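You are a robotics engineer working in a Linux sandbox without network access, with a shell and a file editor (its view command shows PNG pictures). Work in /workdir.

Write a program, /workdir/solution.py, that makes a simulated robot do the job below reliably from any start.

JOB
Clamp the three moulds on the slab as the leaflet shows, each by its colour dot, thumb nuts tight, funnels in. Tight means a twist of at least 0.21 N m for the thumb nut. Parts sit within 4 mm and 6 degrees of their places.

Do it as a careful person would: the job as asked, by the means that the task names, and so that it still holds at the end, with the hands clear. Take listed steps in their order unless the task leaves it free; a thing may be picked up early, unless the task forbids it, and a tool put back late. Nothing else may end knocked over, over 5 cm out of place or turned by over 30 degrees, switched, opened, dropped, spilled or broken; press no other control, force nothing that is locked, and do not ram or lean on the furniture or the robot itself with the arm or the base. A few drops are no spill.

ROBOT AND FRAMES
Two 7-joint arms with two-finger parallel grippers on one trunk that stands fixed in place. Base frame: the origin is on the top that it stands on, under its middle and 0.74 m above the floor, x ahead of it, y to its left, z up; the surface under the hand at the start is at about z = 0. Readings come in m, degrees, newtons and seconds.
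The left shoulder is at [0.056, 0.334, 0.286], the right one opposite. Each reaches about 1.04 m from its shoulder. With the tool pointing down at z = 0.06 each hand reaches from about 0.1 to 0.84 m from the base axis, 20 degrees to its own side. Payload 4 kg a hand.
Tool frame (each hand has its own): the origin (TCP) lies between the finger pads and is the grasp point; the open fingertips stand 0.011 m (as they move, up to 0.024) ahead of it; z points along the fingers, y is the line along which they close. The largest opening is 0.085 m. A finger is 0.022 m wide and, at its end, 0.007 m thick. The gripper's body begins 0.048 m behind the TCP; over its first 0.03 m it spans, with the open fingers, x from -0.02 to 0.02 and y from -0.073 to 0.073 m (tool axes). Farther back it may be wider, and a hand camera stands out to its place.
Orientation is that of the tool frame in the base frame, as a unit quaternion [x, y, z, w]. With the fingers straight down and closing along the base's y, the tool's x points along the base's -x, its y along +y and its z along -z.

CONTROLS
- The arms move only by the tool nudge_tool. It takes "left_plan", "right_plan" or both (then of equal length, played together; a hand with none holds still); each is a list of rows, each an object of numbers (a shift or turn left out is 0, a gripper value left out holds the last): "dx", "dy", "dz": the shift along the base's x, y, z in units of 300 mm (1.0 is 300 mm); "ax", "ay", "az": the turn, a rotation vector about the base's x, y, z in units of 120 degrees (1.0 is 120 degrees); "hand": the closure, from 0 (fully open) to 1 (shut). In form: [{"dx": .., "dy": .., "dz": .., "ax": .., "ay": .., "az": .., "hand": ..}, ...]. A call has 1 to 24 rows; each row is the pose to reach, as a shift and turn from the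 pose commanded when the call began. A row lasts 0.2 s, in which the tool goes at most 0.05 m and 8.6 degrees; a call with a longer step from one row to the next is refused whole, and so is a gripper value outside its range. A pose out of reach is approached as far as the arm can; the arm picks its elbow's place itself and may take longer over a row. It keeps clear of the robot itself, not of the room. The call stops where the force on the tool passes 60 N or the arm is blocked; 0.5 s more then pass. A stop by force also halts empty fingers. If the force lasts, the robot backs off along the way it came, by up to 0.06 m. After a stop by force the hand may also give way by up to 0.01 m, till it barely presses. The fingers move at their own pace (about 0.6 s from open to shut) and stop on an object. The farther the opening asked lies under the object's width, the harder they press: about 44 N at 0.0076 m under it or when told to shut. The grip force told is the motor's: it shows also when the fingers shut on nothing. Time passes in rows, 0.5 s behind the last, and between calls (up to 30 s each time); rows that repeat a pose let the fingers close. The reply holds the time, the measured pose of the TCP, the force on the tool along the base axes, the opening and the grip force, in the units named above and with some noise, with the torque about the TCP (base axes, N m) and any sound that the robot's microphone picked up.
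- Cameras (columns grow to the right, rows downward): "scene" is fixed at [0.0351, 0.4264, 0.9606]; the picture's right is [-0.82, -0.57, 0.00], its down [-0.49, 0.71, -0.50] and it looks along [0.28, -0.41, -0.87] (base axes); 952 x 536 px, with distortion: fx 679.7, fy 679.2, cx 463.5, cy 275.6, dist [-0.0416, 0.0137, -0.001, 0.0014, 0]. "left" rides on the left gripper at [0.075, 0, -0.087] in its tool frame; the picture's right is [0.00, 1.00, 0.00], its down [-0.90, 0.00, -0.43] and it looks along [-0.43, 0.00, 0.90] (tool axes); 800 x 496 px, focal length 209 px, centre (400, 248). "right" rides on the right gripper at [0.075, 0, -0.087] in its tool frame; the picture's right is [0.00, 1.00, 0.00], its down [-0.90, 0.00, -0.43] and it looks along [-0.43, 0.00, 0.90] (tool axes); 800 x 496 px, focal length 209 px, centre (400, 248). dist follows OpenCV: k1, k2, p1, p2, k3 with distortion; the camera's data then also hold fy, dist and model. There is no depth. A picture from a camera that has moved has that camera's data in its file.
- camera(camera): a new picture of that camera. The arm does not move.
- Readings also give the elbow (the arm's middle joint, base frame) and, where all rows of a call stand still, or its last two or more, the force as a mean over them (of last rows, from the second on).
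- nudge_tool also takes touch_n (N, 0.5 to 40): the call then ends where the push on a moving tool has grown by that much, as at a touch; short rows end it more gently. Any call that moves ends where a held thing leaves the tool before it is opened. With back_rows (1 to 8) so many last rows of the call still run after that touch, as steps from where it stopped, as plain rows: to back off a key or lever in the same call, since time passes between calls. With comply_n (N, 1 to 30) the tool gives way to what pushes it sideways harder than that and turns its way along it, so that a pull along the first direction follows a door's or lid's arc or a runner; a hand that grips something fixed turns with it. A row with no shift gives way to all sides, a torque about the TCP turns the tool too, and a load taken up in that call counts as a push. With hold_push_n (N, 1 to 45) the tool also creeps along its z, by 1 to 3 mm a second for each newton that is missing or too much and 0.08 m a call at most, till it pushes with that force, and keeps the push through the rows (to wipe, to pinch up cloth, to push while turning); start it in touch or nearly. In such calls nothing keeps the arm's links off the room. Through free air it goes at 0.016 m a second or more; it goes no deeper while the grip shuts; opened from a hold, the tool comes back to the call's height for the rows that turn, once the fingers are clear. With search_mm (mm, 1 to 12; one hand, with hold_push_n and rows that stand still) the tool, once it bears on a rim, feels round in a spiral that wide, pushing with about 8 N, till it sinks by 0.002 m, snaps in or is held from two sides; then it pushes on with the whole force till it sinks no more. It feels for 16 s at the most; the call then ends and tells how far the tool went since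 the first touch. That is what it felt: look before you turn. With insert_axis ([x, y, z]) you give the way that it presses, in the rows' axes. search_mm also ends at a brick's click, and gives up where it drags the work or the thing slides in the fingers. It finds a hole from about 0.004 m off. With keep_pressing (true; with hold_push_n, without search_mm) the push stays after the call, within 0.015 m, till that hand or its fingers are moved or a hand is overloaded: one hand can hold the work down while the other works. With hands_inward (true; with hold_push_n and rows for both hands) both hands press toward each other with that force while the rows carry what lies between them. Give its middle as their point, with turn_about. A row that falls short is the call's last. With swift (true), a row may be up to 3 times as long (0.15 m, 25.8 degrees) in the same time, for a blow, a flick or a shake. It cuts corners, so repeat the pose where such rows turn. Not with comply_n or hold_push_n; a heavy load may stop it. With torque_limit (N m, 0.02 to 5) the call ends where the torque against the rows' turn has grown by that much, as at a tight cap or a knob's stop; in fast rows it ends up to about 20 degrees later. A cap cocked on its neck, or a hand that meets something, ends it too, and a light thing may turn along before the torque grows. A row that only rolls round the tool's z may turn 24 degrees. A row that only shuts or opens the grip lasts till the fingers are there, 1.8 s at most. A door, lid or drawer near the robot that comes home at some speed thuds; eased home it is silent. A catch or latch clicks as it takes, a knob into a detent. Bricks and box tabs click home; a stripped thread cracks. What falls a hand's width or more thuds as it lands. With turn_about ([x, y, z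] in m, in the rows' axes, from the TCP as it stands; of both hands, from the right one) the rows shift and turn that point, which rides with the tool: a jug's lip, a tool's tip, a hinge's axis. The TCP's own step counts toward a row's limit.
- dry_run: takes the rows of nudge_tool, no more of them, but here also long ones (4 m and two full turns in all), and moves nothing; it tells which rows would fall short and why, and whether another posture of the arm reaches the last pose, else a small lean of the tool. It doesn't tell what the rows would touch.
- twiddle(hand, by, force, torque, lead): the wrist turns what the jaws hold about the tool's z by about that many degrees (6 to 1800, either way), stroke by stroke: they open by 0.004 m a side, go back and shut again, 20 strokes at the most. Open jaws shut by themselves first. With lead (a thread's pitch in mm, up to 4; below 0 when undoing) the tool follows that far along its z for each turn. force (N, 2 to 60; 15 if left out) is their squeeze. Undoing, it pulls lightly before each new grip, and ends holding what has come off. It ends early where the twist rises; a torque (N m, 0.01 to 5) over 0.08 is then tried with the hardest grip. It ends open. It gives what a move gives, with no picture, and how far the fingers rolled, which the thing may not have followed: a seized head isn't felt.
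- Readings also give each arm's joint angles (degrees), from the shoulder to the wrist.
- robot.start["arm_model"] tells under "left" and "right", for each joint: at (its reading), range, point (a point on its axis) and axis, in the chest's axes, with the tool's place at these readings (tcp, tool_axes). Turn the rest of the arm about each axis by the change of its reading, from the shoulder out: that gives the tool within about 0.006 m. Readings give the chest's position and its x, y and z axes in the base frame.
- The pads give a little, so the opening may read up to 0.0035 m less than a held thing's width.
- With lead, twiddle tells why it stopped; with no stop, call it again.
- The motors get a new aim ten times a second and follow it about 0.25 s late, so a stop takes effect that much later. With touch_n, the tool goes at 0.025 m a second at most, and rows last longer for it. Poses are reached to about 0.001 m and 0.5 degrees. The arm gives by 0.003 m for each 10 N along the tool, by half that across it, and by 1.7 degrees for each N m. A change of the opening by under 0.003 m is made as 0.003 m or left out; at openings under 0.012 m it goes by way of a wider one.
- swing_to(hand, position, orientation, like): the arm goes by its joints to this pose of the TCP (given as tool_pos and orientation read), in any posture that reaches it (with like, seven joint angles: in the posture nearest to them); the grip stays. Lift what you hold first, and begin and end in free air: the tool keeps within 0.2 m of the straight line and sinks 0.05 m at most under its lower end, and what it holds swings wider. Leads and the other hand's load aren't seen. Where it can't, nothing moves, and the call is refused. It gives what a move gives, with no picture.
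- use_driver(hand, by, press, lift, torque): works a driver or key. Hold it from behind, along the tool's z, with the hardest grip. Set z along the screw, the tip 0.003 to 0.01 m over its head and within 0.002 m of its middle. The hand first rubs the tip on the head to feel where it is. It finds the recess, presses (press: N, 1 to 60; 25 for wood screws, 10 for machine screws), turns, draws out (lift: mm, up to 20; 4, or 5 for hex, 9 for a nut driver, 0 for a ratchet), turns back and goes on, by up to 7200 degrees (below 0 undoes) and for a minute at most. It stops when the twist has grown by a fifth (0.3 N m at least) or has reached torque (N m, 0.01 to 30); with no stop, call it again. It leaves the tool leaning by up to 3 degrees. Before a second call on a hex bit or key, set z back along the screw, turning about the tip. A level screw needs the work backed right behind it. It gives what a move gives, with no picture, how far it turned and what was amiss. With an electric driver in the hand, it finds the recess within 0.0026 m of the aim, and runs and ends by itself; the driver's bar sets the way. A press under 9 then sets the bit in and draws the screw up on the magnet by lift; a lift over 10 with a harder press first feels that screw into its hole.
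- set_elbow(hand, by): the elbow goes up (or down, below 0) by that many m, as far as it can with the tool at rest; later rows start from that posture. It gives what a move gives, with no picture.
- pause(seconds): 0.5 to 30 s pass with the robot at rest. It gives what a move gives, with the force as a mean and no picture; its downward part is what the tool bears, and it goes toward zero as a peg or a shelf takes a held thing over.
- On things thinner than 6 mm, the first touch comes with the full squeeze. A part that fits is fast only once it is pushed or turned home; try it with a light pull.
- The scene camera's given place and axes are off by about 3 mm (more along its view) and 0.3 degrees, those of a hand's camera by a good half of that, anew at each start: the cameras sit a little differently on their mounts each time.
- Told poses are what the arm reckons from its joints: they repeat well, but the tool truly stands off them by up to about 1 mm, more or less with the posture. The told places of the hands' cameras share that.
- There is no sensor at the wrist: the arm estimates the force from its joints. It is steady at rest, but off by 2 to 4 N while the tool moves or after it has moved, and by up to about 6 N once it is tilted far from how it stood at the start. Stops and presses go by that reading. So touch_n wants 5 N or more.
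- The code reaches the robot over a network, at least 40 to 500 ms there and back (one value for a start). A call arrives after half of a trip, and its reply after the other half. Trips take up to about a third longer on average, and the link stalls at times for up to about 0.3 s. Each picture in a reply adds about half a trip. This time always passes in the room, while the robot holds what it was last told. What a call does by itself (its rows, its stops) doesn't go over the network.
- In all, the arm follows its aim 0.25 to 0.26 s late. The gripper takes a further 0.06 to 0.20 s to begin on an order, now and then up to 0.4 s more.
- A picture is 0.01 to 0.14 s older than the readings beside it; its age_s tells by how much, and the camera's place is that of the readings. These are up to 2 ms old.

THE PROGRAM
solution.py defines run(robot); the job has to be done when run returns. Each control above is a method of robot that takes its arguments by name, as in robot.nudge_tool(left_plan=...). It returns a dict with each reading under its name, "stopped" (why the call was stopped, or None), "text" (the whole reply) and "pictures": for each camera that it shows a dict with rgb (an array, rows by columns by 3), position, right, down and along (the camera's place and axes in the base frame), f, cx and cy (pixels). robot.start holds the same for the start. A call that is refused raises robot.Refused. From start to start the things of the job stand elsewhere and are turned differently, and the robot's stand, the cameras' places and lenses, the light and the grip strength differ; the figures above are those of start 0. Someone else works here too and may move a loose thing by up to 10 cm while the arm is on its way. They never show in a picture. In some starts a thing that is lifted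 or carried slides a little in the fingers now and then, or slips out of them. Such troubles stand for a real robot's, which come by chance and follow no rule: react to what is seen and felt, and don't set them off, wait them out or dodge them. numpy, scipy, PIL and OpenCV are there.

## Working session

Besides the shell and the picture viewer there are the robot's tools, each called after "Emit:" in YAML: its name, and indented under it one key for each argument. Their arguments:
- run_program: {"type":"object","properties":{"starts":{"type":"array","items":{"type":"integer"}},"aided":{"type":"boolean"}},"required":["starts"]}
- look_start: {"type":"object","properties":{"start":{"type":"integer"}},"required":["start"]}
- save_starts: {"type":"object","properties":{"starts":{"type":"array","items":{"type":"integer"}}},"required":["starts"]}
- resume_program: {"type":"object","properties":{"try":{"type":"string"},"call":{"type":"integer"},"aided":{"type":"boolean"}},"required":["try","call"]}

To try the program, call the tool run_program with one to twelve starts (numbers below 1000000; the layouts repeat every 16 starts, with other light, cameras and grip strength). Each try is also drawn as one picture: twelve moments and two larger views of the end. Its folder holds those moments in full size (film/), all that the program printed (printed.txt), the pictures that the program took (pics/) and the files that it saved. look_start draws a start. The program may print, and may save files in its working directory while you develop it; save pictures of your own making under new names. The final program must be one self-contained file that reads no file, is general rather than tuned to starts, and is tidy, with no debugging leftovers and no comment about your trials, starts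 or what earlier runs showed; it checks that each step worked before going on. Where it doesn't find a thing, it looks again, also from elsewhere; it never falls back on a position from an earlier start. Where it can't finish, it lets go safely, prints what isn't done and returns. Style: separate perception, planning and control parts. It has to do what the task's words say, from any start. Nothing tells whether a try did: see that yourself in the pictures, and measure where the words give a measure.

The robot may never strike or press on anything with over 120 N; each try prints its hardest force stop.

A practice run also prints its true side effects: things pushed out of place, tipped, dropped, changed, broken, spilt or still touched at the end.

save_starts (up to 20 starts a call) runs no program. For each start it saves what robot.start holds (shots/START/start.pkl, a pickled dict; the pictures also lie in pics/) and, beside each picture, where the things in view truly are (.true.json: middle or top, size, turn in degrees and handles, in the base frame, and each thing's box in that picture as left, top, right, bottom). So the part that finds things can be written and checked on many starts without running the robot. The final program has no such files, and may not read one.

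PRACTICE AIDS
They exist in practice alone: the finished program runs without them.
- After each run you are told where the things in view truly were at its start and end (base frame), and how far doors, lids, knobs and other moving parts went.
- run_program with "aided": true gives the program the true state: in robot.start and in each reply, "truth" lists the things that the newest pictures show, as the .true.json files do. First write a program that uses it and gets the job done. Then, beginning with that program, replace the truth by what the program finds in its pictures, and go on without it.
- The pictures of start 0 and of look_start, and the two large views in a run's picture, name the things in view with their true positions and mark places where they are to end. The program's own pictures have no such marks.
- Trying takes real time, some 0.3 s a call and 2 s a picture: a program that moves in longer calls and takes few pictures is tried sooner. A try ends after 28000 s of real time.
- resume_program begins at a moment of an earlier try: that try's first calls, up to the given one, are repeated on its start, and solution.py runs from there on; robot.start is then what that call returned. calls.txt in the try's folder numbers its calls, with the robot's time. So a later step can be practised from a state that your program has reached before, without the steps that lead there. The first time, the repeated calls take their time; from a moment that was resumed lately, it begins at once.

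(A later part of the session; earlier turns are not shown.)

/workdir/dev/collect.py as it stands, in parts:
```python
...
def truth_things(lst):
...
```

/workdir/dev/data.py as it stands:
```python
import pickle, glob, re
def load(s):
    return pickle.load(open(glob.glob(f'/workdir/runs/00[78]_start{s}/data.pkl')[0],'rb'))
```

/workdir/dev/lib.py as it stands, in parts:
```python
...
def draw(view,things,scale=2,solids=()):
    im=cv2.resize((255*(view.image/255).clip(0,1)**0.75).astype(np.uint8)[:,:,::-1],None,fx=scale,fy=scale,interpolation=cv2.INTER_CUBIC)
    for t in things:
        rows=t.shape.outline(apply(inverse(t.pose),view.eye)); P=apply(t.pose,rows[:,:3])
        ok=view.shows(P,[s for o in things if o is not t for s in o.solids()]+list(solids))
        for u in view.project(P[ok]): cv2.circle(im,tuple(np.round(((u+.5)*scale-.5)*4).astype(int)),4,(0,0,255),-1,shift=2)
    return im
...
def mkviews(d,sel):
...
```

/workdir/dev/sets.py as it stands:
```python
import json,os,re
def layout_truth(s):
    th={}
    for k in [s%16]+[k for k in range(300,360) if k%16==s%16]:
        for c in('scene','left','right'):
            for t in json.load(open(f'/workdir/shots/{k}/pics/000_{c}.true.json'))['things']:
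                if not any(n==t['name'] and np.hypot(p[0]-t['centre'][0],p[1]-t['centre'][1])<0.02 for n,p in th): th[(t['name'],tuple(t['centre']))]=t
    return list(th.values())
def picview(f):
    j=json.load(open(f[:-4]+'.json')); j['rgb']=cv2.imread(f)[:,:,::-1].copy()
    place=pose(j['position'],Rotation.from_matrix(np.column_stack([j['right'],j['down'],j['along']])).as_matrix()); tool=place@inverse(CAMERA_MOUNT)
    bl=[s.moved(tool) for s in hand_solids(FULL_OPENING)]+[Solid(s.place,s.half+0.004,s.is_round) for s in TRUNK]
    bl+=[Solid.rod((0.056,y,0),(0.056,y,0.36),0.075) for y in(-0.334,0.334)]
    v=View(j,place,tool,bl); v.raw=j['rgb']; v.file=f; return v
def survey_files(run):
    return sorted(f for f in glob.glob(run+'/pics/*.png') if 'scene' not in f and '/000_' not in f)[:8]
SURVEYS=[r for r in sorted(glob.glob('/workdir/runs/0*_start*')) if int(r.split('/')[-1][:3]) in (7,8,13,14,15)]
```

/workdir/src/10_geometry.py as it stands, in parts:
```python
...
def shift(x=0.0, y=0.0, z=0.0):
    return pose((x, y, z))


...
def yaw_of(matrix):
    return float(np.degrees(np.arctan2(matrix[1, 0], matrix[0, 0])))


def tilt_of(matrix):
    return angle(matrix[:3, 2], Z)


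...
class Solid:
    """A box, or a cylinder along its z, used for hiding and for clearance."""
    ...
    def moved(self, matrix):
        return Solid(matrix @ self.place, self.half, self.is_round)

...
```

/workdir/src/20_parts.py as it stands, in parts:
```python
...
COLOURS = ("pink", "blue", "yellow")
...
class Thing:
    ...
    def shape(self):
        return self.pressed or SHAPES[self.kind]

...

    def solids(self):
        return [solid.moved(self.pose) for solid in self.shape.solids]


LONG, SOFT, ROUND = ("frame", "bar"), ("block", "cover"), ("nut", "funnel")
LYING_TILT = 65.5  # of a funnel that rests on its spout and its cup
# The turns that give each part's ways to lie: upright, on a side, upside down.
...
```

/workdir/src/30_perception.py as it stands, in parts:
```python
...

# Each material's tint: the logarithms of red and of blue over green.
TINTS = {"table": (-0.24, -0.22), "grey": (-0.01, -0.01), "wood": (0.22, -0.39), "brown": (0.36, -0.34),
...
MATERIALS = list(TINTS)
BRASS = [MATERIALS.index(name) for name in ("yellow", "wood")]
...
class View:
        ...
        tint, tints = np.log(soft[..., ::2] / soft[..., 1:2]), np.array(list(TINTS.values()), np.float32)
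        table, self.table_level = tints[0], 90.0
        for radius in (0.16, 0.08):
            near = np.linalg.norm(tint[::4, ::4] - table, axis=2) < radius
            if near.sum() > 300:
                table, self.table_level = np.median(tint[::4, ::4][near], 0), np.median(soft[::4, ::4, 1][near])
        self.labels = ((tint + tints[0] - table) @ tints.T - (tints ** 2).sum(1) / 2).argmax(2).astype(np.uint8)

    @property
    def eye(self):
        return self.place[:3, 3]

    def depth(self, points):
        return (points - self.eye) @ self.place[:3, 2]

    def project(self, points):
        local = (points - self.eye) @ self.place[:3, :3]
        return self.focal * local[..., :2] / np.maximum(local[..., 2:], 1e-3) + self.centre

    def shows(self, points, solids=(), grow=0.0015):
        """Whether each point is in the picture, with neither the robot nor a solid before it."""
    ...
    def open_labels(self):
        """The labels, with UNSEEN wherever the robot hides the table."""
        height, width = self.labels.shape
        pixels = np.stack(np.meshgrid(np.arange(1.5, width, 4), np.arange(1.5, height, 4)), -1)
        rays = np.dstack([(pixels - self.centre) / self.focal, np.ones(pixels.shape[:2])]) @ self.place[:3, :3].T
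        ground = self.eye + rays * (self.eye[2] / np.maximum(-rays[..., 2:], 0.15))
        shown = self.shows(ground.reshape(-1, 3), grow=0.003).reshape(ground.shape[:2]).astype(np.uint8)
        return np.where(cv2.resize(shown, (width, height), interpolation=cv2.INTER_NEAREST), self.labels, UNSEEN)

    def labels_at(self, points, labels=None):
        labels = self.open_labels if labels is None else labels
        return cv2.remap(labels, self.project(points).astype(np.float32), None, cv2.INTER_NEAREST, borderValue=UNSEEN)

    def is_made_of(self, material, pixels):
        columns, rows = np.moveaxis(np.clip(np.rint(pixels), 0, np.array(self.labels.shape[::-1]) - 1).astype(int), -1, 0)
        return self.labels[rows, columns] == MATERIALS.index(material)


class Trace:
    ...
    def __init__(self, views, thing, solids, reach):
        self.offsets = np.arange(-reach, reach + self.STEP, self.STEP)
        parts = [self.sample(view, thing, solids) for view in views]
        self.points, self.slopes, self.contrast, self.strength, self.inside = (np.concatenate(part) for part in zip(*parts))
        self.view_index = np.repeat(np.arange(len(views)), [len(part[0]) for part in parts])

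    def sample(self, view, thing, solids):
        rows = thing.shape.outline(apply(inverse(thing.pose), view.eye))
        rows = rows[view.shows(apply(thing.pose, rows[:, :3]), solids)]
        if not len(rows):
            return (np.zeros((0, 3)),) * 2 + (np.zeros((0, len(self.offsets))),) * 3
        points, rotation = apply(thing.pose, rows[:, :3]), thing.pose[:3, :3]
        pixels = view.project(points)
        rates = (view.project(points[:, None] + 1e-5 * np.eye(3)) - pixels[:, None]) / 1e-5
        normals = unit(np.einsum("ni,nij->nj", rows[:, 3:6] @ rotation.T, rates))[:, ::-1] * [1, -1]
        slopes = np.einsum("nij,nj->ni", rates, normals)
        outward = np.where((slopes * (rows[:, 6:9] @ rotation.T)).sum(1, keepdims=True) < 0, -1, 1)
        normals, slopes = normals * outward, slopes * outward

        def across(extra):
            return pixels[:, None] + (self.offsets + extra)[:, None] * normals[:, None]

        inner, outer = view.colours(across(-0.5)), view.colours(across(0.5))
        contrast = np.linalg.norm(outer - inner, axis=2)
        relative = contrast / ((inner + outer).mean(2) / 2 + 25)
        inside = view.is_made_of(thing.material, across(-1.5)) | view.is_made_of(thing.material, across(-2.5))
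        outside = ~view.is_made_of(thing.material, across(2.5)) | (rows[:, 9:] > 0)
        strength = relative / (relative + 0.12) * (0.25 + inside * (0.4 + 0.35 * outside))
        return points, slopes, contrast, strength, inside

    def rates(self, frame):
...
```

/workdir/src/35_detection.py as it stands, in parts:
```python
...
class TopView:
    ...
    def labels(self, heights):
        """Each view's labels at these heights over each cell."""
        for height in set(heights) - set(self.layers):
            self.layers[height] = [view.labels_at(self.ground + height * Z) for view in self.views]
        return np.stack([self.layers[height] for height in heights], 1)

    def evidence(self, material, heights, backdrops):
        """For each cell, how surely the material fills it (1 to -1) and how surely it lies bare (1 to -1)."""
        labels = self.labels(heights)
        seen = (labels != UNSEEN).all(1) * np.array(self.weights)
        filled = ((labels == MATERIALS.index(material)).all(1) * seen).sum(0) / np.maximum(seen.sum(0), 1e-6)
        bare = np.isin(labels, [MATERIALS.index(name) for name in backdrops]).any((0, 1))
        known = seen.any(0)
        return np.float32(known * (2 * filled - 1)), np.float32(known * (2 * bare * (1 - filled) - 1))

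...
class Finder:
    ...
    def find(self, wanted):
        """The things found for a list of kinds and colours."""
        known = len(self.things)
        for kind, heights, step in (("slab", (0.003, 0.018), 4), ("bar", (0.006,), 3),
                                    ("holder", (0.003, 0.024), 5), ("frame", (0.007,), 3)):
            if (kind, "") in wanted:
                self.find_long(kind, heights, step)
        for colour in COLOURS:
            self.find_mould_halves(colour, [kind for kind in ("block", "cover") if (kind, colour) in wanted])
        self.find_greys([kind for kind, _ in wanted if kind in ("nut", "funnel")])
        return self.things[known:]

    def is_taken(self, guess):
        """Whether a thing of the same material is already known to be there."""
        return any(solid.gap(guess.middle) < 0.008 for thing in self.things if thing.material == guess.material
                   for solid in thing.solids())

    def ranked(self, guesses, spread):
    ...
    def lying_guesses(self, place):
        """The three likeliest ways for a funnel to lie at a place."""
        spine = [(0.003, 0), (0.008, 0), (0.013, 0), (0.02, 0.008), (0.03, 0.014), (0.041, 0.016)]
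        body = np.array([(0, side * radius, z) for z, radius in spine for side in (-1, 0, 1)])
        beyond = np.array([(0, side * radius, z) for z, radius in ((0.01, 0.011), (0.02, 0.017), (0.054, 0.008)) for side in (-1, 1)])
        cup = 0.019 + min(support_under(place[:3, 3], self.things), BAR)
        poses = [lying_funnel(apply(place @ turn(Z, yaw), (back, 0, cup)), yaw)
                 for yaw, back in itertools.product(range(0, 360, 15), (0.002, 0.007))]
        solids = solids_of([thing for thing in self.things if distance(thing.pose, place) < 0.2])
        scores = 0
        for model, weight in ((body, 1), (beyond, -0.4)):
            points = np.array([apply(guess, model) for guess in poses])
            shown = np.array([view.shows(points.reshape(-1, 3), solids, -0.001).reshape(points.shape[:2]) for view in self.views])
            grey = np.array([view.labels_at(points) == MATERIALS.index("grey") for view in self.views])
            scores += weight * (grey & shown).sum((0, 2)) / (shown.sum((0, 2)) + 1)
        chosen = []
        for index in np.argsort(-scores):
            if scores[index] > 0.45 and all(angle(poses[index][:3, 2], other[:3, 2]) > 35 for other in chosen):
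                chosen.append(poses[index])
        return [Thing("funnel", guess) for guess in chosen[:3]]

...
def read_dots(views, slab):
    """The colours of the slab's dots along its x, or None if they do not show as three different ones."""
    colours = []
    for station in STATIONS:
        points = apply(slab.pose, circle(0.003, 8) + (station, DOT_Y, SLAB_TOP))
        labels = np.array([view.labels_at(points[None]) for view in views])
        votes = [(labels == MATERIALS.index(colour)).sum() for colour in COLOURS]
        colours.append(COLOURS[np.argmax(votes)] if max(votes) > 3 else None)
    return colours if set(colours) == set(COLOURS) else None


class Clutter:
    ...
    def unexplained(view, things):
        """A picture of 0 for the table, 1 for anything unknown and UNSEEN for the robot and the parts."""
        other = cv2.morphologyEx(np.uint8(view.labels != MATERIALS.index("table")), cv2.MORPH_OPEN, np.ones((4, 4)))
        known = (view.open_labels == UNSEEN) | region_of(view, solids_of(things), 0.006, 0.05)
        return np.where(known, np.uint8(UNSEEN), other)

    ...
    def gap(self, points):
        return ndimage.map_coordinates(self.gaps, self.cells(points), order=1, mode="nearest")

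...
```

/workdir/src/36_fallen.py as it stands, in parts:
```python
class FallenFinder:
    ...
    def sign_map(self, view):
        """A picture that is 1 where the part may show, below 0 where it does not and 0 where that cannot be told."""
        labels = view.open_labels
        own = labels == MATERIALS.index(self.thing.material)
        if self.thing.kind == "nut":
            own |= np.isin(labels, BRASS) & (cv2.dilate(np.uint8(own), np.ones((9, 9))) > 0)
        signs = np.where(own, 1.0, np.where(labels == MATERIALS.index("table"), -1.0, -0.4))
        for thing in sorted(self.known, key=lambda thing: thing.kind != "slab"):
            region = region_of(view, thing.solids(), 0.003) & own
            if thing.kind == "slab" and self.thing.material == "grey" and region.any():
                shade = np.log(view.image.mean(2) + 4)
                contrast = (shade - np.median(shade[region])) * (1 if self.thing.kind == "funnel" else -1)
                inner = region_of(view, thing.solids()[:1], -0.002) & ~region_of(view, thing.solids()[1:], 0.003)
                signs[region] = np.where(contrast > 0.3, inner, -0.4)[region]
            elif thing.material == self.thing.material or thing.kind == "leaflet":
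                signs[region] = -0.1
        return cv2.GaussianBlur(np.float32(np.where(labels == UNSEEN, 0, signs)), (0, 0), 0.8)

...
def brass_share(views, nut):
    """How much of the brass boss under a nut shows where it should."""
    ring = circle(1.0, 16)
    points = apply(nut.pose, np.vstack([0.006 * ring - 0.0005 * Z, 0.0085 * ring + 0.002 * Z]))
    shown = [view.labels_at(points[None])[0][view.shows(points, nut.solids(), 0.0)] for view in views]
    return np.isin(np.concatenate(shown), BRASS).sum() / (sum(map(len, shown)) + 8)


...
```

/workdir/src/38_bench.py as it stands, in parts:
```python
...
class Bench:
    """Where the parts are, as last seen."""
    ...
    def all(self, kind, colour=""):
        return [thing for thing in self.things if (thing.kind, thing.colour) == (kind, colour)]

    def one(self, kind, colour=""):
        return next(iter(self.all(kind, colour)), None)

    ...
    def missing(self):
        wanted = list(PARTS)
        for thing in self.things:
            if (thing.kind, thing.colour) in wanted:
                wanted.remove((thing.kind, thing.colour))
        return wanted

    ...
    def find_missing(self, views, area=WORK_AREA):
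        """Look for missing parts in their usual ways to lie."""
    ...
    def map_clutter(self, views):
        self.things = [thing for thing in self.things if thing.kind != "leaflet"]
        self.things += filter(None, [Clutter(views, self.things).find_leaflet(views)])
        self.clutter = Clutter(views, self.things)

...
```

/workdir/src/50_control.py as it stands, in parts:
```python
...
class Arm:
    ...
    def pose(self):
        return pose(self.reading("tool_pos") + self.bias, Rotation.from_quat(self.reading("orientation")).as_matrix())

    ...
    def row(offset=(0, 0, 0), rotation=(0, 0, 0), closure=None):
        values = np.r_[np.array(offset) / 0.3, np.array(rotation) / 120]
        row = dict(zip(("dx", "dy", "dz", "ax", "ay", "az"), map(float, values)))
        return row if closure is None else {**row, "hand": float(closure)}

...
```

View /tmp/a.png

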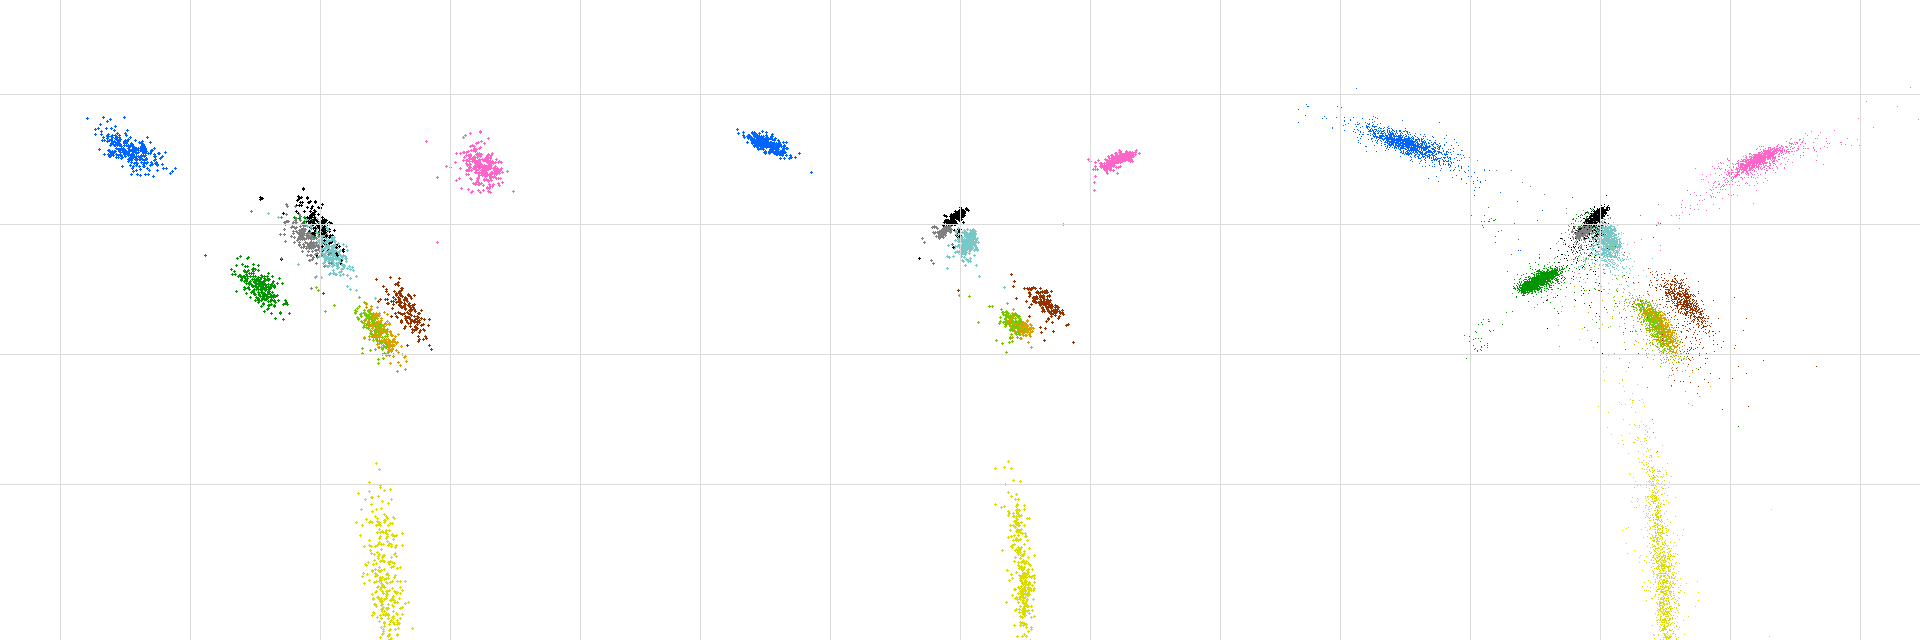

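```bash
cd /workdir; cat > /tmp/w/lab.py <<'E'
exec(open('/workdir/dev/lib.py').read()); exec(open('/workdir/dev/sets.py').read())
PAL=np.zeros((256,3),np.uint8); 
for n,c in dict(table=(0,120,0),grey=(128,128,128),wood=(90,190,230),brown=(0,50,150),yellow=(0,255,255),pink=(200,100,255),blue=(255,100,0),teal=(160,160,0)).items():
    if n in MATERIALS: PAL[MATERIALS.index(n)]=c
rows=[]
for a in sys.argv[1:]:
    f,x,y=a.split(','); v=picview(f); u=v.project(np.array([float(x),float(y),0])).astype(int); x0,y0=np.clip(u[0]-120,0,560),np.clip(u[1]-70,0,356)
    rows.append(np.hstack([cv2.resize(im[y0:y0+140,x0:x0+240],None,fx=2,fy=2,interpolation=cv2.INTER_NEAREST) for im in(v.raw[:,:,::-1],PAL[v.labels])]))
while len(rows)%2: rows.append(0*rows[0])
cv2.imwrite('/tmp/a.png',np.vstack([np.hstack(rows[i:i+2]) for i in range(0,len(rows),2)]))
E
A=""; for s in 195 201; do for f in $(ls runs/014_start$s/pics/0[012]*right.png | grep -v 000_ | head -4 | tail -3); do A="$A $f,0.35,-0.5"; done; done; python3 /tmp/w/lab.py $A shots/324/pics/000_right.png,0.4,-0.5 shots/337/pics/000_right.png,0.4,-0.45; echo $A
```

```text
runs/014_start195/pics/007_right.png,0.35,-0.5 runs/014_start195/pics/010_right.png,0.35,-0.5 runs/014_start195/pics/012_right.png,0.35,-0.5 runs/014_start201/pics/007_right.png,0.35,-0.5 runs/014_start201/pics/010_right.png,0.35,-0.5 runs/014_start201/pics/012_right.png,0.35,-0.5
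```

View /tmp/a.png

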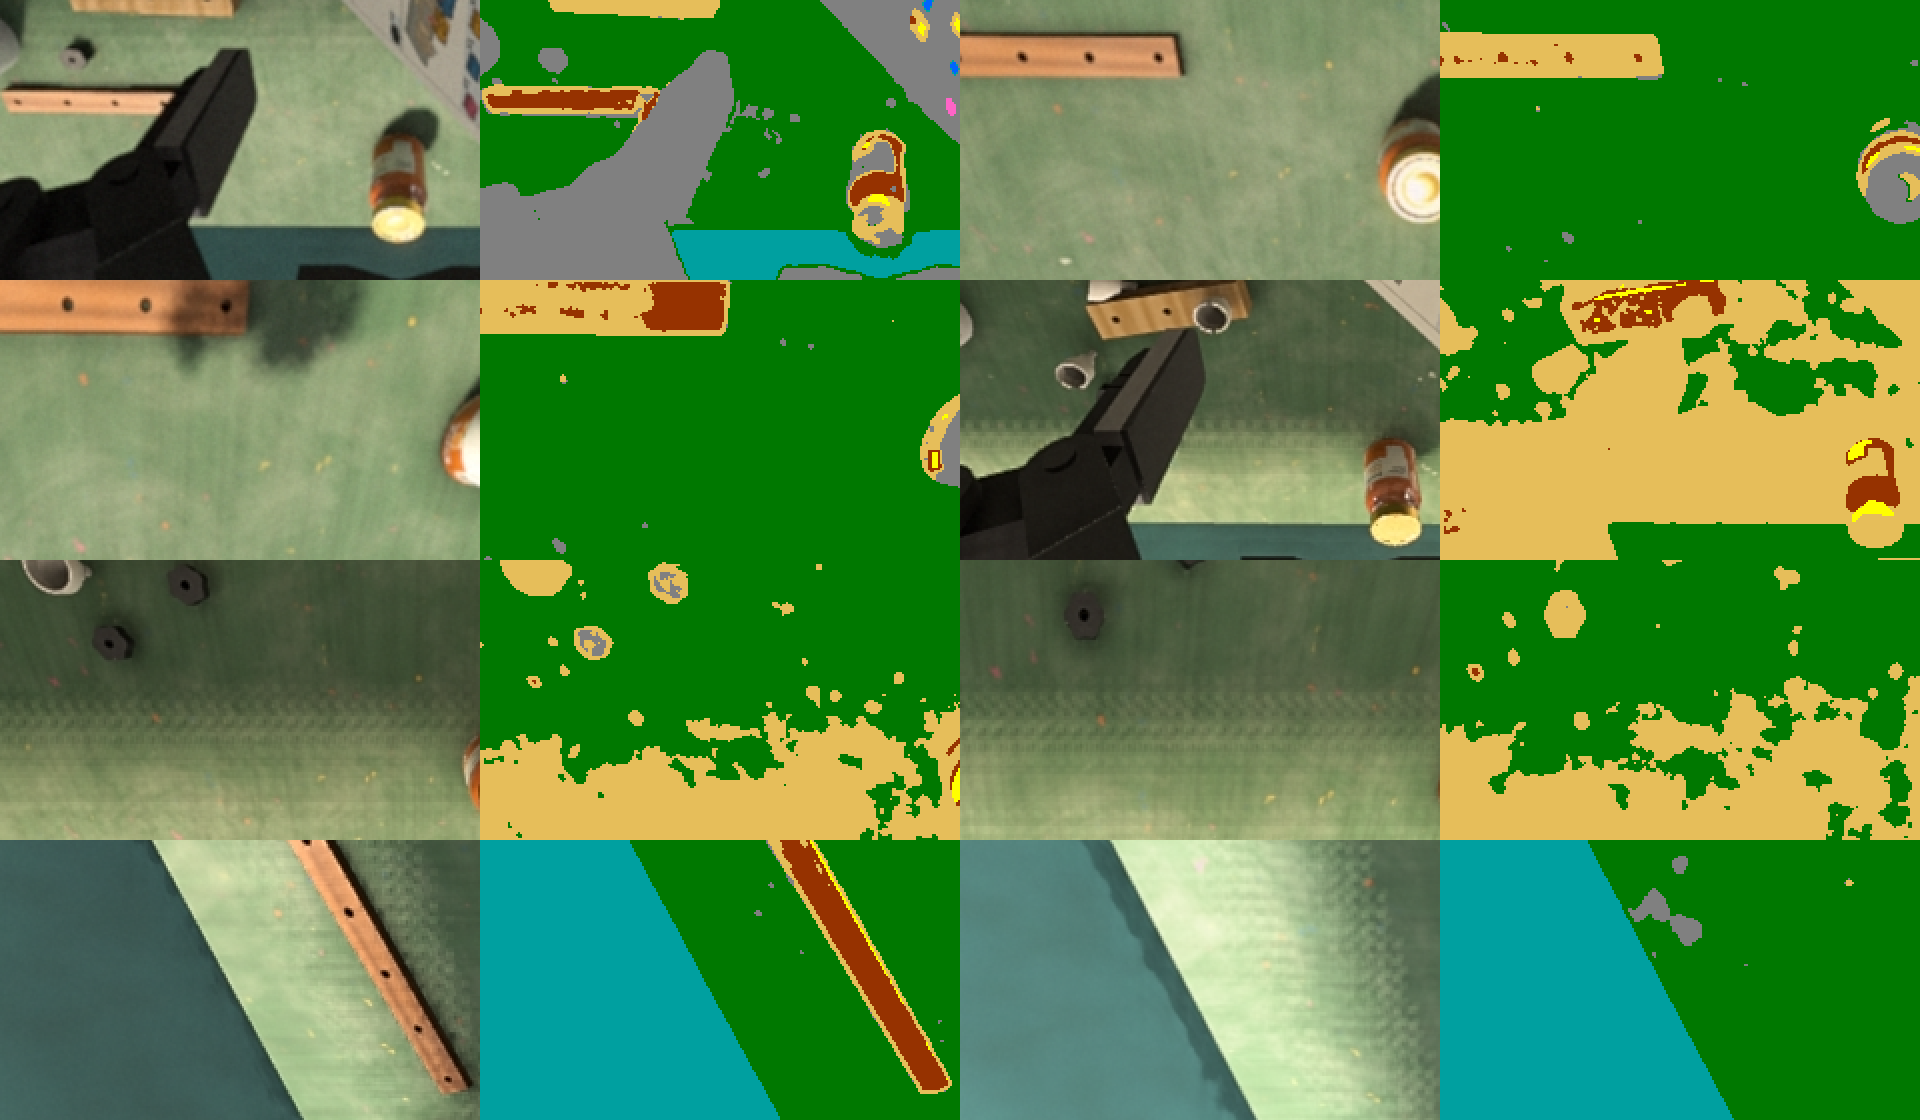

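```bash
cd /workdir; cat > /tmp/w/c3.py <<'E'
import pickle,numpy as np,cv2
d=pickle.load(open('/tmp/w/col.pkl','rb'))
def tg(c): c=c+4; t=np.log(c[:,::2]/c[:,1:2]); return np.column_stack([(t[:,0]-t[:,1])/2,-(t[:,0]+t[:,1])/2])
S={}
for r in d:
    tb=r['table'][1]
    if len(tb)<50: continue
    t0=np.median(tg(tb),0)
    if t0[1]<0.13: continue
    for k in r:
        if k in('s','f'): continue
        for P,c in ([r[k]] if k=='table' else r[k]):
            S.setdefault(k,[]).append(np.column_stack([tg(c)-[t0[0],0],c.max(1),np.full(len(c),t0[1])]))
for k,v in S.items():
    v=np.vstack(v); print(k,'slope on table g %.2f'%np.polyfit(v[:,3],v[:,1],1)[0],'mean tg %.3f'%v[:,3].mean())
    for lo,hi in zip((0,40,80,120,160,200,225,245),(40,80,120,160,200,225,245,300)):
        m=v[(v[:,2]>=lo)&(v[:,2]<hi)]
        if len(m)>8: print('   %3d n%6d T %s g %s'%(lo,len(m),np.percentile(m[:,0],[5,50,95]).round(2),np.percentile(m[:,1],[5,50,95]).round(2)))
E
python3 /tmp/w/c3.py
```

```text
table slope on table g 1.00 mean tg 0.237
     0 n   404 T [0.   0.04 0.24] g [0.01 0.23 0.3 ]
    40 n 60048 T [-0.02 -0.    0.03] g [0.19 0.25 0.29]
    80 n188200 T [-0.02 -0.    0.02] g [0.18 0.24 0.28]
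   120 n 42929 T [-0.04  0.    0.03] g [0.05 0.23 0.29]
   160 n  8069 T [-0.04  0.01  0.05] g [-0.01  0.18  0.24]
   200 n  1746 T [-0.03  0.02  0.23] g [-0.01  0.03  0.2 ]
   225 n   950 T [-0.02  0.04  0.25] g [0.   0.14 0.19]
   245 n  1018 T [-0.07 -0.01  0.02] g [-0.01  0.    0.02]
slab slope on table g 0.73 mean tg 0.239
     0 n  1413 T [-0.01  0.03  0.08] g [0.05 0.1  0.24]
    40 n 12665 T [-0.03 -0.01  0.02] g [0.03 0.06 0.12]
    80 n 44862 T [-0.02 -0.01  0.01] g [0.02 0.05 0.09]
   120 n 13412 T [-0.02 -0.    0.03] g [0.01 0.05 0.09]
   160 n  1536 T [-0.32  0.01  0.49] g [-0.36  0.01  0.28]
   200 n   614 T [-0.32  0.01  0.64] g [-0.38  0.01  0.41]
   225 n   346 T [-0.05  0.01  0.66] g [-0.37  0.    0.43]
   245 n   150 T [-0.06  0.01  0.57] g [-0.33  0.    0.41]
frame slope on table g 0.81 mean tg 0.237
     0 n   407 T [0.12 0.4  0.62] g [0.08 0.17 0.26]
    40 n  3928 T [0.21 0.37 0.47] g [0.06 0.11 0.18]
    80 n 10171 T [0.26 0.34 0.4 ] g [0.06 0.09 0.14]
   120 n 11817 T [0.26 0.32 0.38] g [0.05 0.09 0.12]
   160 n  5620 T [0.25 0.3  0.36] g [0.06 0.09 0.12]
   200 n   614 T [0.24 0.28 0.34] g [0.06 0.09 0.12]
   225 n    61 T [0.24 0.27 0.3 ] g [0.07 0.09 0.11]
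   245 n    18 T [0.19 0.25 0.28] g [0.06 0.1  0.12]
bar slope on table g 0.66 mean tg 0.239
     0 n   898 T [0.16 0.42 0.55] g [-0.11  0.08  0.19]
    40 n  1533 T [0.25 0.39 0.51] g [-0.05  0.03  0.14]
    80 n  3504 T [0.25 0.33 0.41] g [-0.04 -0.    0.05]
   120 n  7292 T [0.26 0.33 0.39] g [-0.04 -0.01  0.03]
   160 n  2285 T [0.25 0.32 0.38] g [-0.02  0.01  0.04]
   200 n   372 T [0.24 0.3  0.34] g [-0.01  0.02  0.04]
   225 n   181 T [0.23 0.29 0.34] g [-0.01  0.01  0.05]
   245 n    94 T [0.16 0.23 0.3 ] g [0.01 0.04 0.07]
pink slope on table g 0.62 mean tg 0.236
     0 n    45 T [0.12 0.32 0.43] g [-0.84 -0.53  0.  ]
    40 n   700 T [0.11 0.25 0.34] g [-0.67 -0.48 -0.02]
    80 n  1736 T [0.13 0.22 0.27] g [-0.57 -0.45 -0.1 ]
   120 n  4918 T [0.17 0.2  0.24] g [-0.51 -0.44 -0.3 ]
   160 n  7327 T [0.17 0.19 0.21] g [-0.48 -0.42 -0.34]
   200 n  3151 T [0.16 0.18 0.2 ] g [-0.45 -0.41 -0.33]
   225 n  1304 T [0.14 0.18 0.19] g [-0.44 -0.4  -0.33]
   245 n   410 T [0.11 0.16 0.19] g [-0.42 -0.37 -0.3 ]
blue slope on table g 0.96 mean tg 0.236
     0 n    81 T [-0.83 -0.65 -0.23] g [0.1  0.25 0.38]
    40 n  1096 T [-0.73 -0.56 -0.26] g [0.16 0.24 0.34]
    80 n  3608 T [-0.65 -0.54 -0.36] g [0.16 0.23 0.3 ]
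   120 n  8063 T [-0.59 -0.52 -0.41] g [0.16 0.22 0.27]
   160 n  5946 T [-0.57 -0.51 -0.43] g [0.17 0.22 0.27]
   200 n  1153 T [-0.54 -0.5  -0.42] g [0.18 0.23 0.27]
   225 n   167 T [-0.54 -0.51 -0.44] g [0.19 0.24 0.27]
   245 n    11 T [-0.53 -0.5  -0.47] g [0.23 0.24 0.26]
yellow slope on table g 1.84 mean tg 0.235
     0 n    22 T [0.51 0.89 1.16] g [-0.01  0.35  0.7 ]
    40 n   544 T [0.32 0.91 1.25] g [0.26 0.59 0.85]
    80 n  1483 T [0.26 0.86 1.21] g [0.26 0.58 0.88]
   120 n  3679 T [0.52 0.85 1.1 ] g [0.33 0.58 0.81]
   160 n  6995 T [0.56 0.8  0.99] g [0.36 0.55 0.73]
   200 n  4147 T [0.58 0.78 0.93] g [0.38 0.54 0.69]
   225 n  1993 T [0.55 0.76 0.91] g [0.38 0.54 0.68]
   245 n   835 T [0.54 0.74 0.87] g [0.42 0.54 0.65]
funnel slope on table g 0.51 mean tg 0.239
     0 n   174 T [0.06 0.09 0.11] g [0.   0.03 0.07]
    40 n  3388 T [0.04 0.07 0.11] g [-0.    0.03  0.09]
    80 n  2503 T [0.02 0.06 0.14] g [-0.    0.03  0.1 ]
   120 n  1284 T [0.01 0.04 0.12] g [-0.    0.02  0.08]
   160 n   576 T [-0.01  0.03  0.08] g [0.   0.02 0.06]
   200 n   111 T [-0.03  0.02  0.08] g [0.   0.02 0.05]
   225 n    13 T [-0.03  0.01  0.04] g [0.01 0.03 0.05]
holder slope on table g 0.71 mean tg 0.239
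     0 n   318 T [0.14 0.29 0.57] g [0.08 0.17 0.27]
    40 n  3984 T [0.28 0.35 0.44] g [0.07 0.11 0.17]
    80 n  1965 T [0.25 0.34 0.42] g [0.07 0.11 0.16]
   120 n  2480 T [0.23 0.31 0.37] g [0.06 0.1  0.13]
   160 n  6120 T [0.24 0.29 0.35] g [0.06 0.09 0.13]
   200 n  3597 T [0.24 0.28 0.34] g [0.05 0.09 0.13]
   225 n  1543 T [0.17 0.27 0.34] g [0.06 0.1  0.13]
   245 n   869 T [0.09 0.23 0.3 ] g [0.08 0.1  0.17]
nut slope on table g 0.57 mean tg 0.239
     0 n   500 T [-0.03  0.01  0.12] g [-0.02  0.07  0.2 ]
    40 n  1880 T [-0.02 -0.01  0.01] g [-0.03  0.01  0.07]
    80 n  1794 T [-0.02 -0.01  0.  ] g [-0.03  0.01  0.04]
   120 n   149 T [-0.02  0.03  0.04] g [-0.02  0.02  0.06]
   160 n    63 T [0.   0.01 0.04] g [0.   0.03 0.04]
```

```bash
cd /workdir; cp -r src /tmp/src_ctx4; python3 - <<'E'
import re
p='src/30_perception.py'; s=open(p).read()
a=s.index("# Each material's tint"); b=s.index("    @property\n    def eye")
s=s[:a]+'''# Each material's tint: its warmth (red over blue) and its greenness, in logarithms.
TINTS = {"table": (0, 0.238), "grey": (0.01, 0.035), "wood": (0.3, 0.095), "brown": (0.31, 0), "yellow": (0.68, 0.42),
         "pink": (0.19, -0.42), "blue": (-0.5, 0.22), "teal": (-0.24, 0.31)}
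MATERIALS = list(TINTS)
AKIN = {"wood": "brown", "brown": "wood"}  # in strong light one can pass for the other
UNSEEN = 255


def is_among(labels, *materials):
    return np.isin(labels, [MATERIALS.index(material) for material in materials if material])


class View:
    """A picture from a hand's camera, with its place and the robot's parts that block it."""

    def __init__(self, picture, place, tool, blockers):
        self.place, self.tool, self.blockers = place, tool, blockers
        self.focal, self.centre = picture["f"], np.array([picture["cx"], picture["cy"]]) - 0.5
        self.image = cv2.GaussianBlur(picture["rgb"].astype(np.float32), (0, 0), 0.6)
        tint = np.log(cv2.GaussianBlur(self.image, (0, 0), 0.6) + 4) @ np.float32([[0.5, -0.5], [0, 1], [-0.5, -0.5]])
        tints = np.float32(list(TINTS.values()))
        self.labels = np.uint8(((tint - self.cast(tint)) @ tints.T - (tints ** 2).sum(1) / 2).argmax(2))

    def cast(self, tint):
        """The colour cast of the light and the camera, judged by the table; some of its greenness is lost to sheen."""
        ground, tint = self.ground(), tint[1::4, 1::4]
        middle = (np.abs(ground[..., :2] - (0.4, 0)) < (0.35, 0.62)).all(2)
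        table = tint[middle & (np.abs(tint - TINTS["table"]) < (0.3, 0.1)).all(2)]
        return np.float32((np.median(table, 0) - TINTS["table"]) * (1, 0.65) if len(table) > 100 else (0, 0))

    def ground(self):
        """Where the ray through every fourth pixel meets the table's plane."""
        height, width = self.image.shape[:2]
        pixels = np.stack(np.meshgrid(np.arange(1.5, width, 4), np.arange(1.5, height, 4)), -1)
        rays = np.dstack([(pixels - self.centre) / self.focal, np.ones(pixels.shape[:2])]) @ self.place[:3, :3].T
        return self.eye + rays * (self.eye[2] / np.maximum(-rays[..., 2:], 0.15))

'''+s[b:]
a=s.index("        height, width = self.labels.shape\n        pixels = np.stack"); b=s.index("    def labels_at")
s=s[:a]+'''        ground = self.ground()
        shown = np.uint8(self.shows(ground.reshape(-1, 3), grow=0.003).reshape(ground.shape[:2]))
        return np.where(cv2.resize(shown, self.labels.shape[::-1], interpolation=cv2.INTER_NEAREST), self.labels, UNSEEN)

'''+s[b:]
s=s.replace('''    def is_made_of(self, material, pixels):
        columns, rows = np.moveaxis(np.clip(np.rint(pixels), 0, np.array(self.labels.shape[::-1]) - 1).astype(int), -1, 0)
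        return self.labels[rows, columns] == MATERIALS.index(material)
''','''    def is_made_of(self, pixels, *materials):
        columns, rows = np.moveaxis(np.clip(np.rint(pixels), 0, np.array(self.labels.shape[::-1]) - 1).astype(int), -1, 0)
        return is_among(self.labels[rows, columns], *materials)
''')
s=s.replace('''        inside = view.is_made_of(thing.material, across(-1.5)) | view.is_made_of(thing.material, across(-2.5))
        outside = ~view.is_made_of(thing.material, across(2.5)) | (rows[:, 9:] > 0)
''','''        materials = thing.material, AKIN.get(thing.material)
        inside = view.is_made_of(across(-1.5), *materials) | view.is_made_of(across(-2.5), *materials)
        outside = ~view.is_made_of(across(2.5), thing.material) | (rows[:, 9:] > 0)
''')
s=s.replace("        return points, slopes, contrast, strength, inside\n","        return points, slopes, contrast, strength\n")
s=s.replace("self.points, self.slopes, self.contrast, self.strength, self.inside = ","self.points, self.slopes, self.contrast, self.strength = ")
s=s.replace("(np.zeros((0, len(self.offsets))),) * 3","(np.zeros((0, len(self.offsets))),) * 2")
open(p,'w').write(s)
p='src/35_detection.py'; s=open(p).read()
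s=s.replace('''        filled = ((labels == MATERIALS.index(material)).all(1) * seen).sum(0) / np.maximum(seen.sum(0), 1e-6)
        bare = np.isin(labels, [MATERIALS.index(name) for name in backdrops]).any((0, 1))
''','''        likeness = (is_among(labels, material) + 0.6 * is_among(labels, AKIN.get(material))).min(1)
        filled, bare = (likeness * seen).sum(0) / np.maximum(seen.sum(0), 1e-6), is_among(labels, *backdrops).any((0, 1))
''')
s=s.replace('''(("slab", (0.003, 0.018), 4), ("bar", (0.006,), 3),
                                    ("holder", (0.003, 0.024), 5), ("frame", (0.007,), 3)):''','''(("slab", (0.003, 0.018), 4), ("frame", (0.007,), 3),
                                    ("bar", (0.006,), 3), ("holder", (0.003, 0.024), 5)):''')
s=s.replace('''        """Whether a thing of the same material is already known to be there."""
        return any(solid.gap(guess.middle) < 0.008 for thing in self.things if thing.material == guess.material
                   for solid in thing.solids())
''','''        """Whether a thing that looks like it is already known to be there."""
        alike = [thing for thing in self.things if thing.material in (guess.material, AKIN.get(guess.material))]
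        return any(thing.bounds().gap(guess.middle) < 0.008 for thing in alike)
''')
s=s.replace('''grey = np.array([view.labels_at(points) == MATERIALS.index("grey") for view in self.views])''','''grey = is_among([view.labels_at(points) for view in self.views], "grey")''')
s=s.replace("votes = [(labels == MATERIALS.index(colour)).sum() for colour in COLOURS]","votes = [is_among(labels, colour).sum() for colour in COLOURS]")
s=s.replace('np.uint8(view.labels != MATERIALS.index("table"))','np.uint8(~is_among(view.labels, "table"))')
open(p,'w').write(s)
p='src/20_parts.py'; s=open(p).read()
s=s.replace('''    def solids(self):
        return [solid.moved(self.pose) for solid in self.shape.solids]
''','''    def solids(self):
        return [solid.moved(self.pose) for solid in self.shape.solids]

    def bounds(self):
        return Solid(self.pose @ shift(z=self.shape.size[2] / 2), self.shape.size / 2, self.kind in ROUND)
''')
open(p,'w').write(s)
p='src/36_fallen.py'; s=open(p).read()
s=s.replace('''        labels = view.open_labels
        own = labels == MATERIALS.index(self.thing.material)
        if self.thing.kind == "nut":
            own |= np.isin(labels, BRASS) & (cv2.dilate(np.uint8(own), np.ones((9, 9))) > 0)
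        signs = np.where(own, 1.0, np.where(labels == MATERIALS.index("table"), -1.0, -0.4))
''','''        labels, materials = view.open_labels, (self.thing.material, AKIN.get(self.thing.material))
        own = is_among(labels, *materials)
        if self.thing.kind == "nut":
            own |= is_among(labels, *BRASS) & (cv2.dilate(np.uint8(own), np.ones((9, 9))) > 0)
        signs = np.where(own, 1.0, np.where(is_among(labels, "table"), -1.0, -0.4))
''')
s=s.replace("elif thing.material == self.thing.material or","elif thing.material in materials or")
s=s.replace("np.isin(np.concatenate(shown), BRASS).sum()","is_among(np.concatenate(shown), *BRASS).sum()")
s='BRASS = ("yellow", "wood")  # what the boss under a nut is taken for\n\n\n'+s
open(p,'w').write(s)
E
grep -n "table_level\|\.inside\|MATERIALS.index" src/*.py
cat > /tmp/w/t5.py <<'E'
exec(open('/workdir/dev/lib.py').read()); exec(open('/workdir/dev/sets.py').read())
k=int(sys.argv[1]); sel=sys.argv[2:]
for r in [r for r in SURVEYS if not sel or any(a in r for a in sel)][k::2]:
    s=int(r.split('start')[1]); t0=time.time()
    vs=mkviews(load(s),lambda p:p['tag']=='survey') if '/00' in r else [picview(f) for f in survey_files(r)]
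    b=Bench(); b.find_missing(vs); b.map_clutter(vs); found=b.things; tr=LT=layout_truth(s)
    th=truth_things(tr); tl={tuple(x['centre'][:2]):x['tilt'] for x in tr}; msg=[]
    for t in th:
        c=[f for f in found if f.name==t.name]
        f=min(c,key=lambda f:np.linalg.norm((f.middle-t.middle)[:2])) if c else None
        e=np.linalg.norm((f.middle-t.middle)[:2])*1e3 if c else 999; tilt=tl[tuple(t.pose[:2,3])]
        per={'slab':360,'nut':60}.get(t.kind,180); dy=0 if t.kind=='funnel' or not c else (yaw_of(f.pose)-yaw_of(t.pose)+per/2)%per-per/2
        if e>7 or abs(dy)>(20 if t.kind=='nut' else 5) or abs(tilt_of(f.pose)-tilt)>12 or (not tilt and abs(f.pose[2,3]-t.pose[2,3])>.004): msg.append('%s@%s e%.0f dy%.0f tilt %d/%d'%(t.name,t.pose[:2,3],e,dy,tilt_of(f.pose) if c else -1,tilt))
    lf=b.one('leaflet'); l=[x for x in tr if x['name']=='leaflet'][0]
    if lf is None or np.linalg.norm(lf.pose[:2,3]-l['centre'][:2])>0.012: msg.append('LEAF %s'%(lf and (lf.pose[:2,3]-l['centre'][:2]).round(3)))
    print(r[-12:],len(found),'%.0fs'%(time.time()-t0),bool(b.dots),'clut',(b.clutter.heights>=0).sum(),b.missing(),msg,flush=True)
E
cat > /tmp/w/two.sh <<'E'
export OMP_NUM_THREADS=1 OPENBLAS_NUM_THREADS=1
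f=$1; shift
python3 $f 0 "$@" > /tmp/w/o0.txt 2>&1 & python3 $f 1 "$@" > /tmp/w/o1.txt 2>&1; wait; cat /tmp/w/o0.txt /tmp/w/o1.txt
E
time bash /tmp/w/two.sh /tmp/w/t5.py
```

```text
src/30_perception.py:14:    return np.isin(labels, [MATERIALS.index(material) for material in materials if material])
007_start160 16 11s True clut 195 [] []
007_start163 16 10s True clut 135 [] []
008_start162 16 10s True clut 180 [] []
008_start165 16 11s True clut 162 [] ['LEAF [-0.011  0.006]']
008_start167 16 11s True clut 194 [] ['funnel@[ 0.341 -0.2  ] e4 dy0 tilt 0/0']
008_start169 16 10s True clut 146 [] []
008_start172 16 11s True clut 196 [] []
008_start174 16 11s True clut 158 [] []
013_start177 16 11s True clut 150 [] ['nut@[ 0.382 -0.169] e3 dy-29 tilt 0/0']
013_start181 16 11s True clut 158 [] []
013_start183 16 11s True clut 199 [] []
013_start190 16 11s True clut 470 [] ['LEAF [ 0.077 -0.026]']
014_start192 16 11s True clut 198 [] ['funnel@[ 0.168 -0.247] e20 dy0 tilt 0/64']
014_start194 16 11s True clut 182 [] []
014_start197 16 11s True clut 151 [] []
014_start201 16 11s True clut 140 [] []
014_start203 16 11s True clut 158 [] []
014_start206 16 11s True clut 154 [] ['funnel@[ 0.409 -0.238] e25 dy0 tilt 64/0']
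007_start161 16 11s True clut 152 [] []
007_start171 16 11s True clut 157 [] []
008_start164 16 11s True clut 200 [] []
008_start166 16 12s True clut 204 [] []
008_start168 16 11s True clut 162 [] []
008_start170 16 11s True clut 183 [] []
008_start173 16 11s True clut 101 [] []
008_start175 16 11s True clut 178 [] []
013_start180 16 11s True clut 201 [] []
013_start182 16 11s True clut 201 [] []
013_start188 16 11s True clut 194 [] []
013_start191 16 10s True clut 167 [] []
014_start193 16 11s True clut 152 [] []
014_start195 16 11s True clut 138 [] ['nut@[ 0.177 -0.348] e219 dy-14 tilt 0/0']
014_start199 16 10s True clut 201 [] []
014_start202 16 10s True clut 160 [] []
014_start205 16 11s True clut 97 [] []
014_start207 16 11s True clut 185 [] []
real	3m16.475s
user	6m22.469s
sys	0m5.094s
```

```bash
cd /workdir; cat > /tmp/w/t6.py <<'E'
exec(open('/workdir/dev/lib.py').read()); exec(open('/workdir/dev/sets.py').read())
rows=[]
for a in sys.argv[1:]:
    r,x,y=a.split(','); r='/workdir/runs/'+r; s=int(r.split('start')[1]); P=np.array([float(x),float(y),0.02])
    vs=mkviews(load(s),lambda p:p['tag']=='survey') if '/00' in r else [picview(f) for f in survey_files(r)]
    b=Bench(); b.find_missing(vs)
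    print([(t.name,t.middle.round(3),round(tilt_of(t.pose))) for t in b.things if t.kind in ROUND])
    vs=sorted([v for v in vs if v.shows(P[None])[0]],key=lambda v:np.linalg.norm(v.eye-P))[:5]; row=[]
    for v in vs:
        im=cv2.copyMakeBorder(draw(v,b.things,4),150,150,150,150,cv2.BORDER_CONSTANT); u=(v.project(P)*4).astype(int); row.append(im[u[1]:u[1]+300,u[0]:u[0]+300])
    rows.append(np.hstack(row+[0*row[0]]*(5-len(row))))
cv2.imwrite('/tmp/a.png',np.vstack(rows))
E
python3 /tmp/w/t6.py 014_start192,0.168,-0.247 014_start206,0.409,-0.238 014_start195,0.177,-0.348 008_start167,0.341,-0.2
```

```text
[('nut', array([ 0.278, -0.487,  0.008]), 0), ('nut', array([ 0.4  , -0.498,  0.008]), 0), ('funnel', array([ 0.234, -0.246,  0.034]), 0), ('funnel', array([ 0.354, -0.426,  0.022]), 0), ('funnel', array([ 0.185, -0.236,  0.034]), 0)]
[('nut', array([ 0.506, -0.295,  0.008]), 0), ('nut', array([ 0.231, -0.333,  0.008]), 0), ('funnel', array([ 0.42 , -0.26 ,  0.015]), 65), ('funnel', array([ 0.342, -0.161,  0.034]), 0), ('funnel', array([ 0.521, -0.231,  0.022]), 0)]
[('funnel', array([ 0.387, -0.205,  0.013]), 64), ('nut', array([ 0.001, -0.217,  0.008]), 0), ('funnel', array([ 0.139, -0.2  ,  0.022]), 0), ('funnel', array([ 0.276, -0.187,  0.022]), 0), ('nut', array([ 0.49 , -0.235,  0.008]), 0)]
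[('nut', array([ 0.42 , -0.424,  0.008]), 0), ('nut', array([ 0.209, -0.276,  0.008]), 0), ('funnel', array([ 0.185, -0.229,  0.013]), 67), ('funnel', array([ 0.338, -0.197,  0.049]), 0), ('funnel', array([ 0.345, -0.284,  0.022]), 0)]
```

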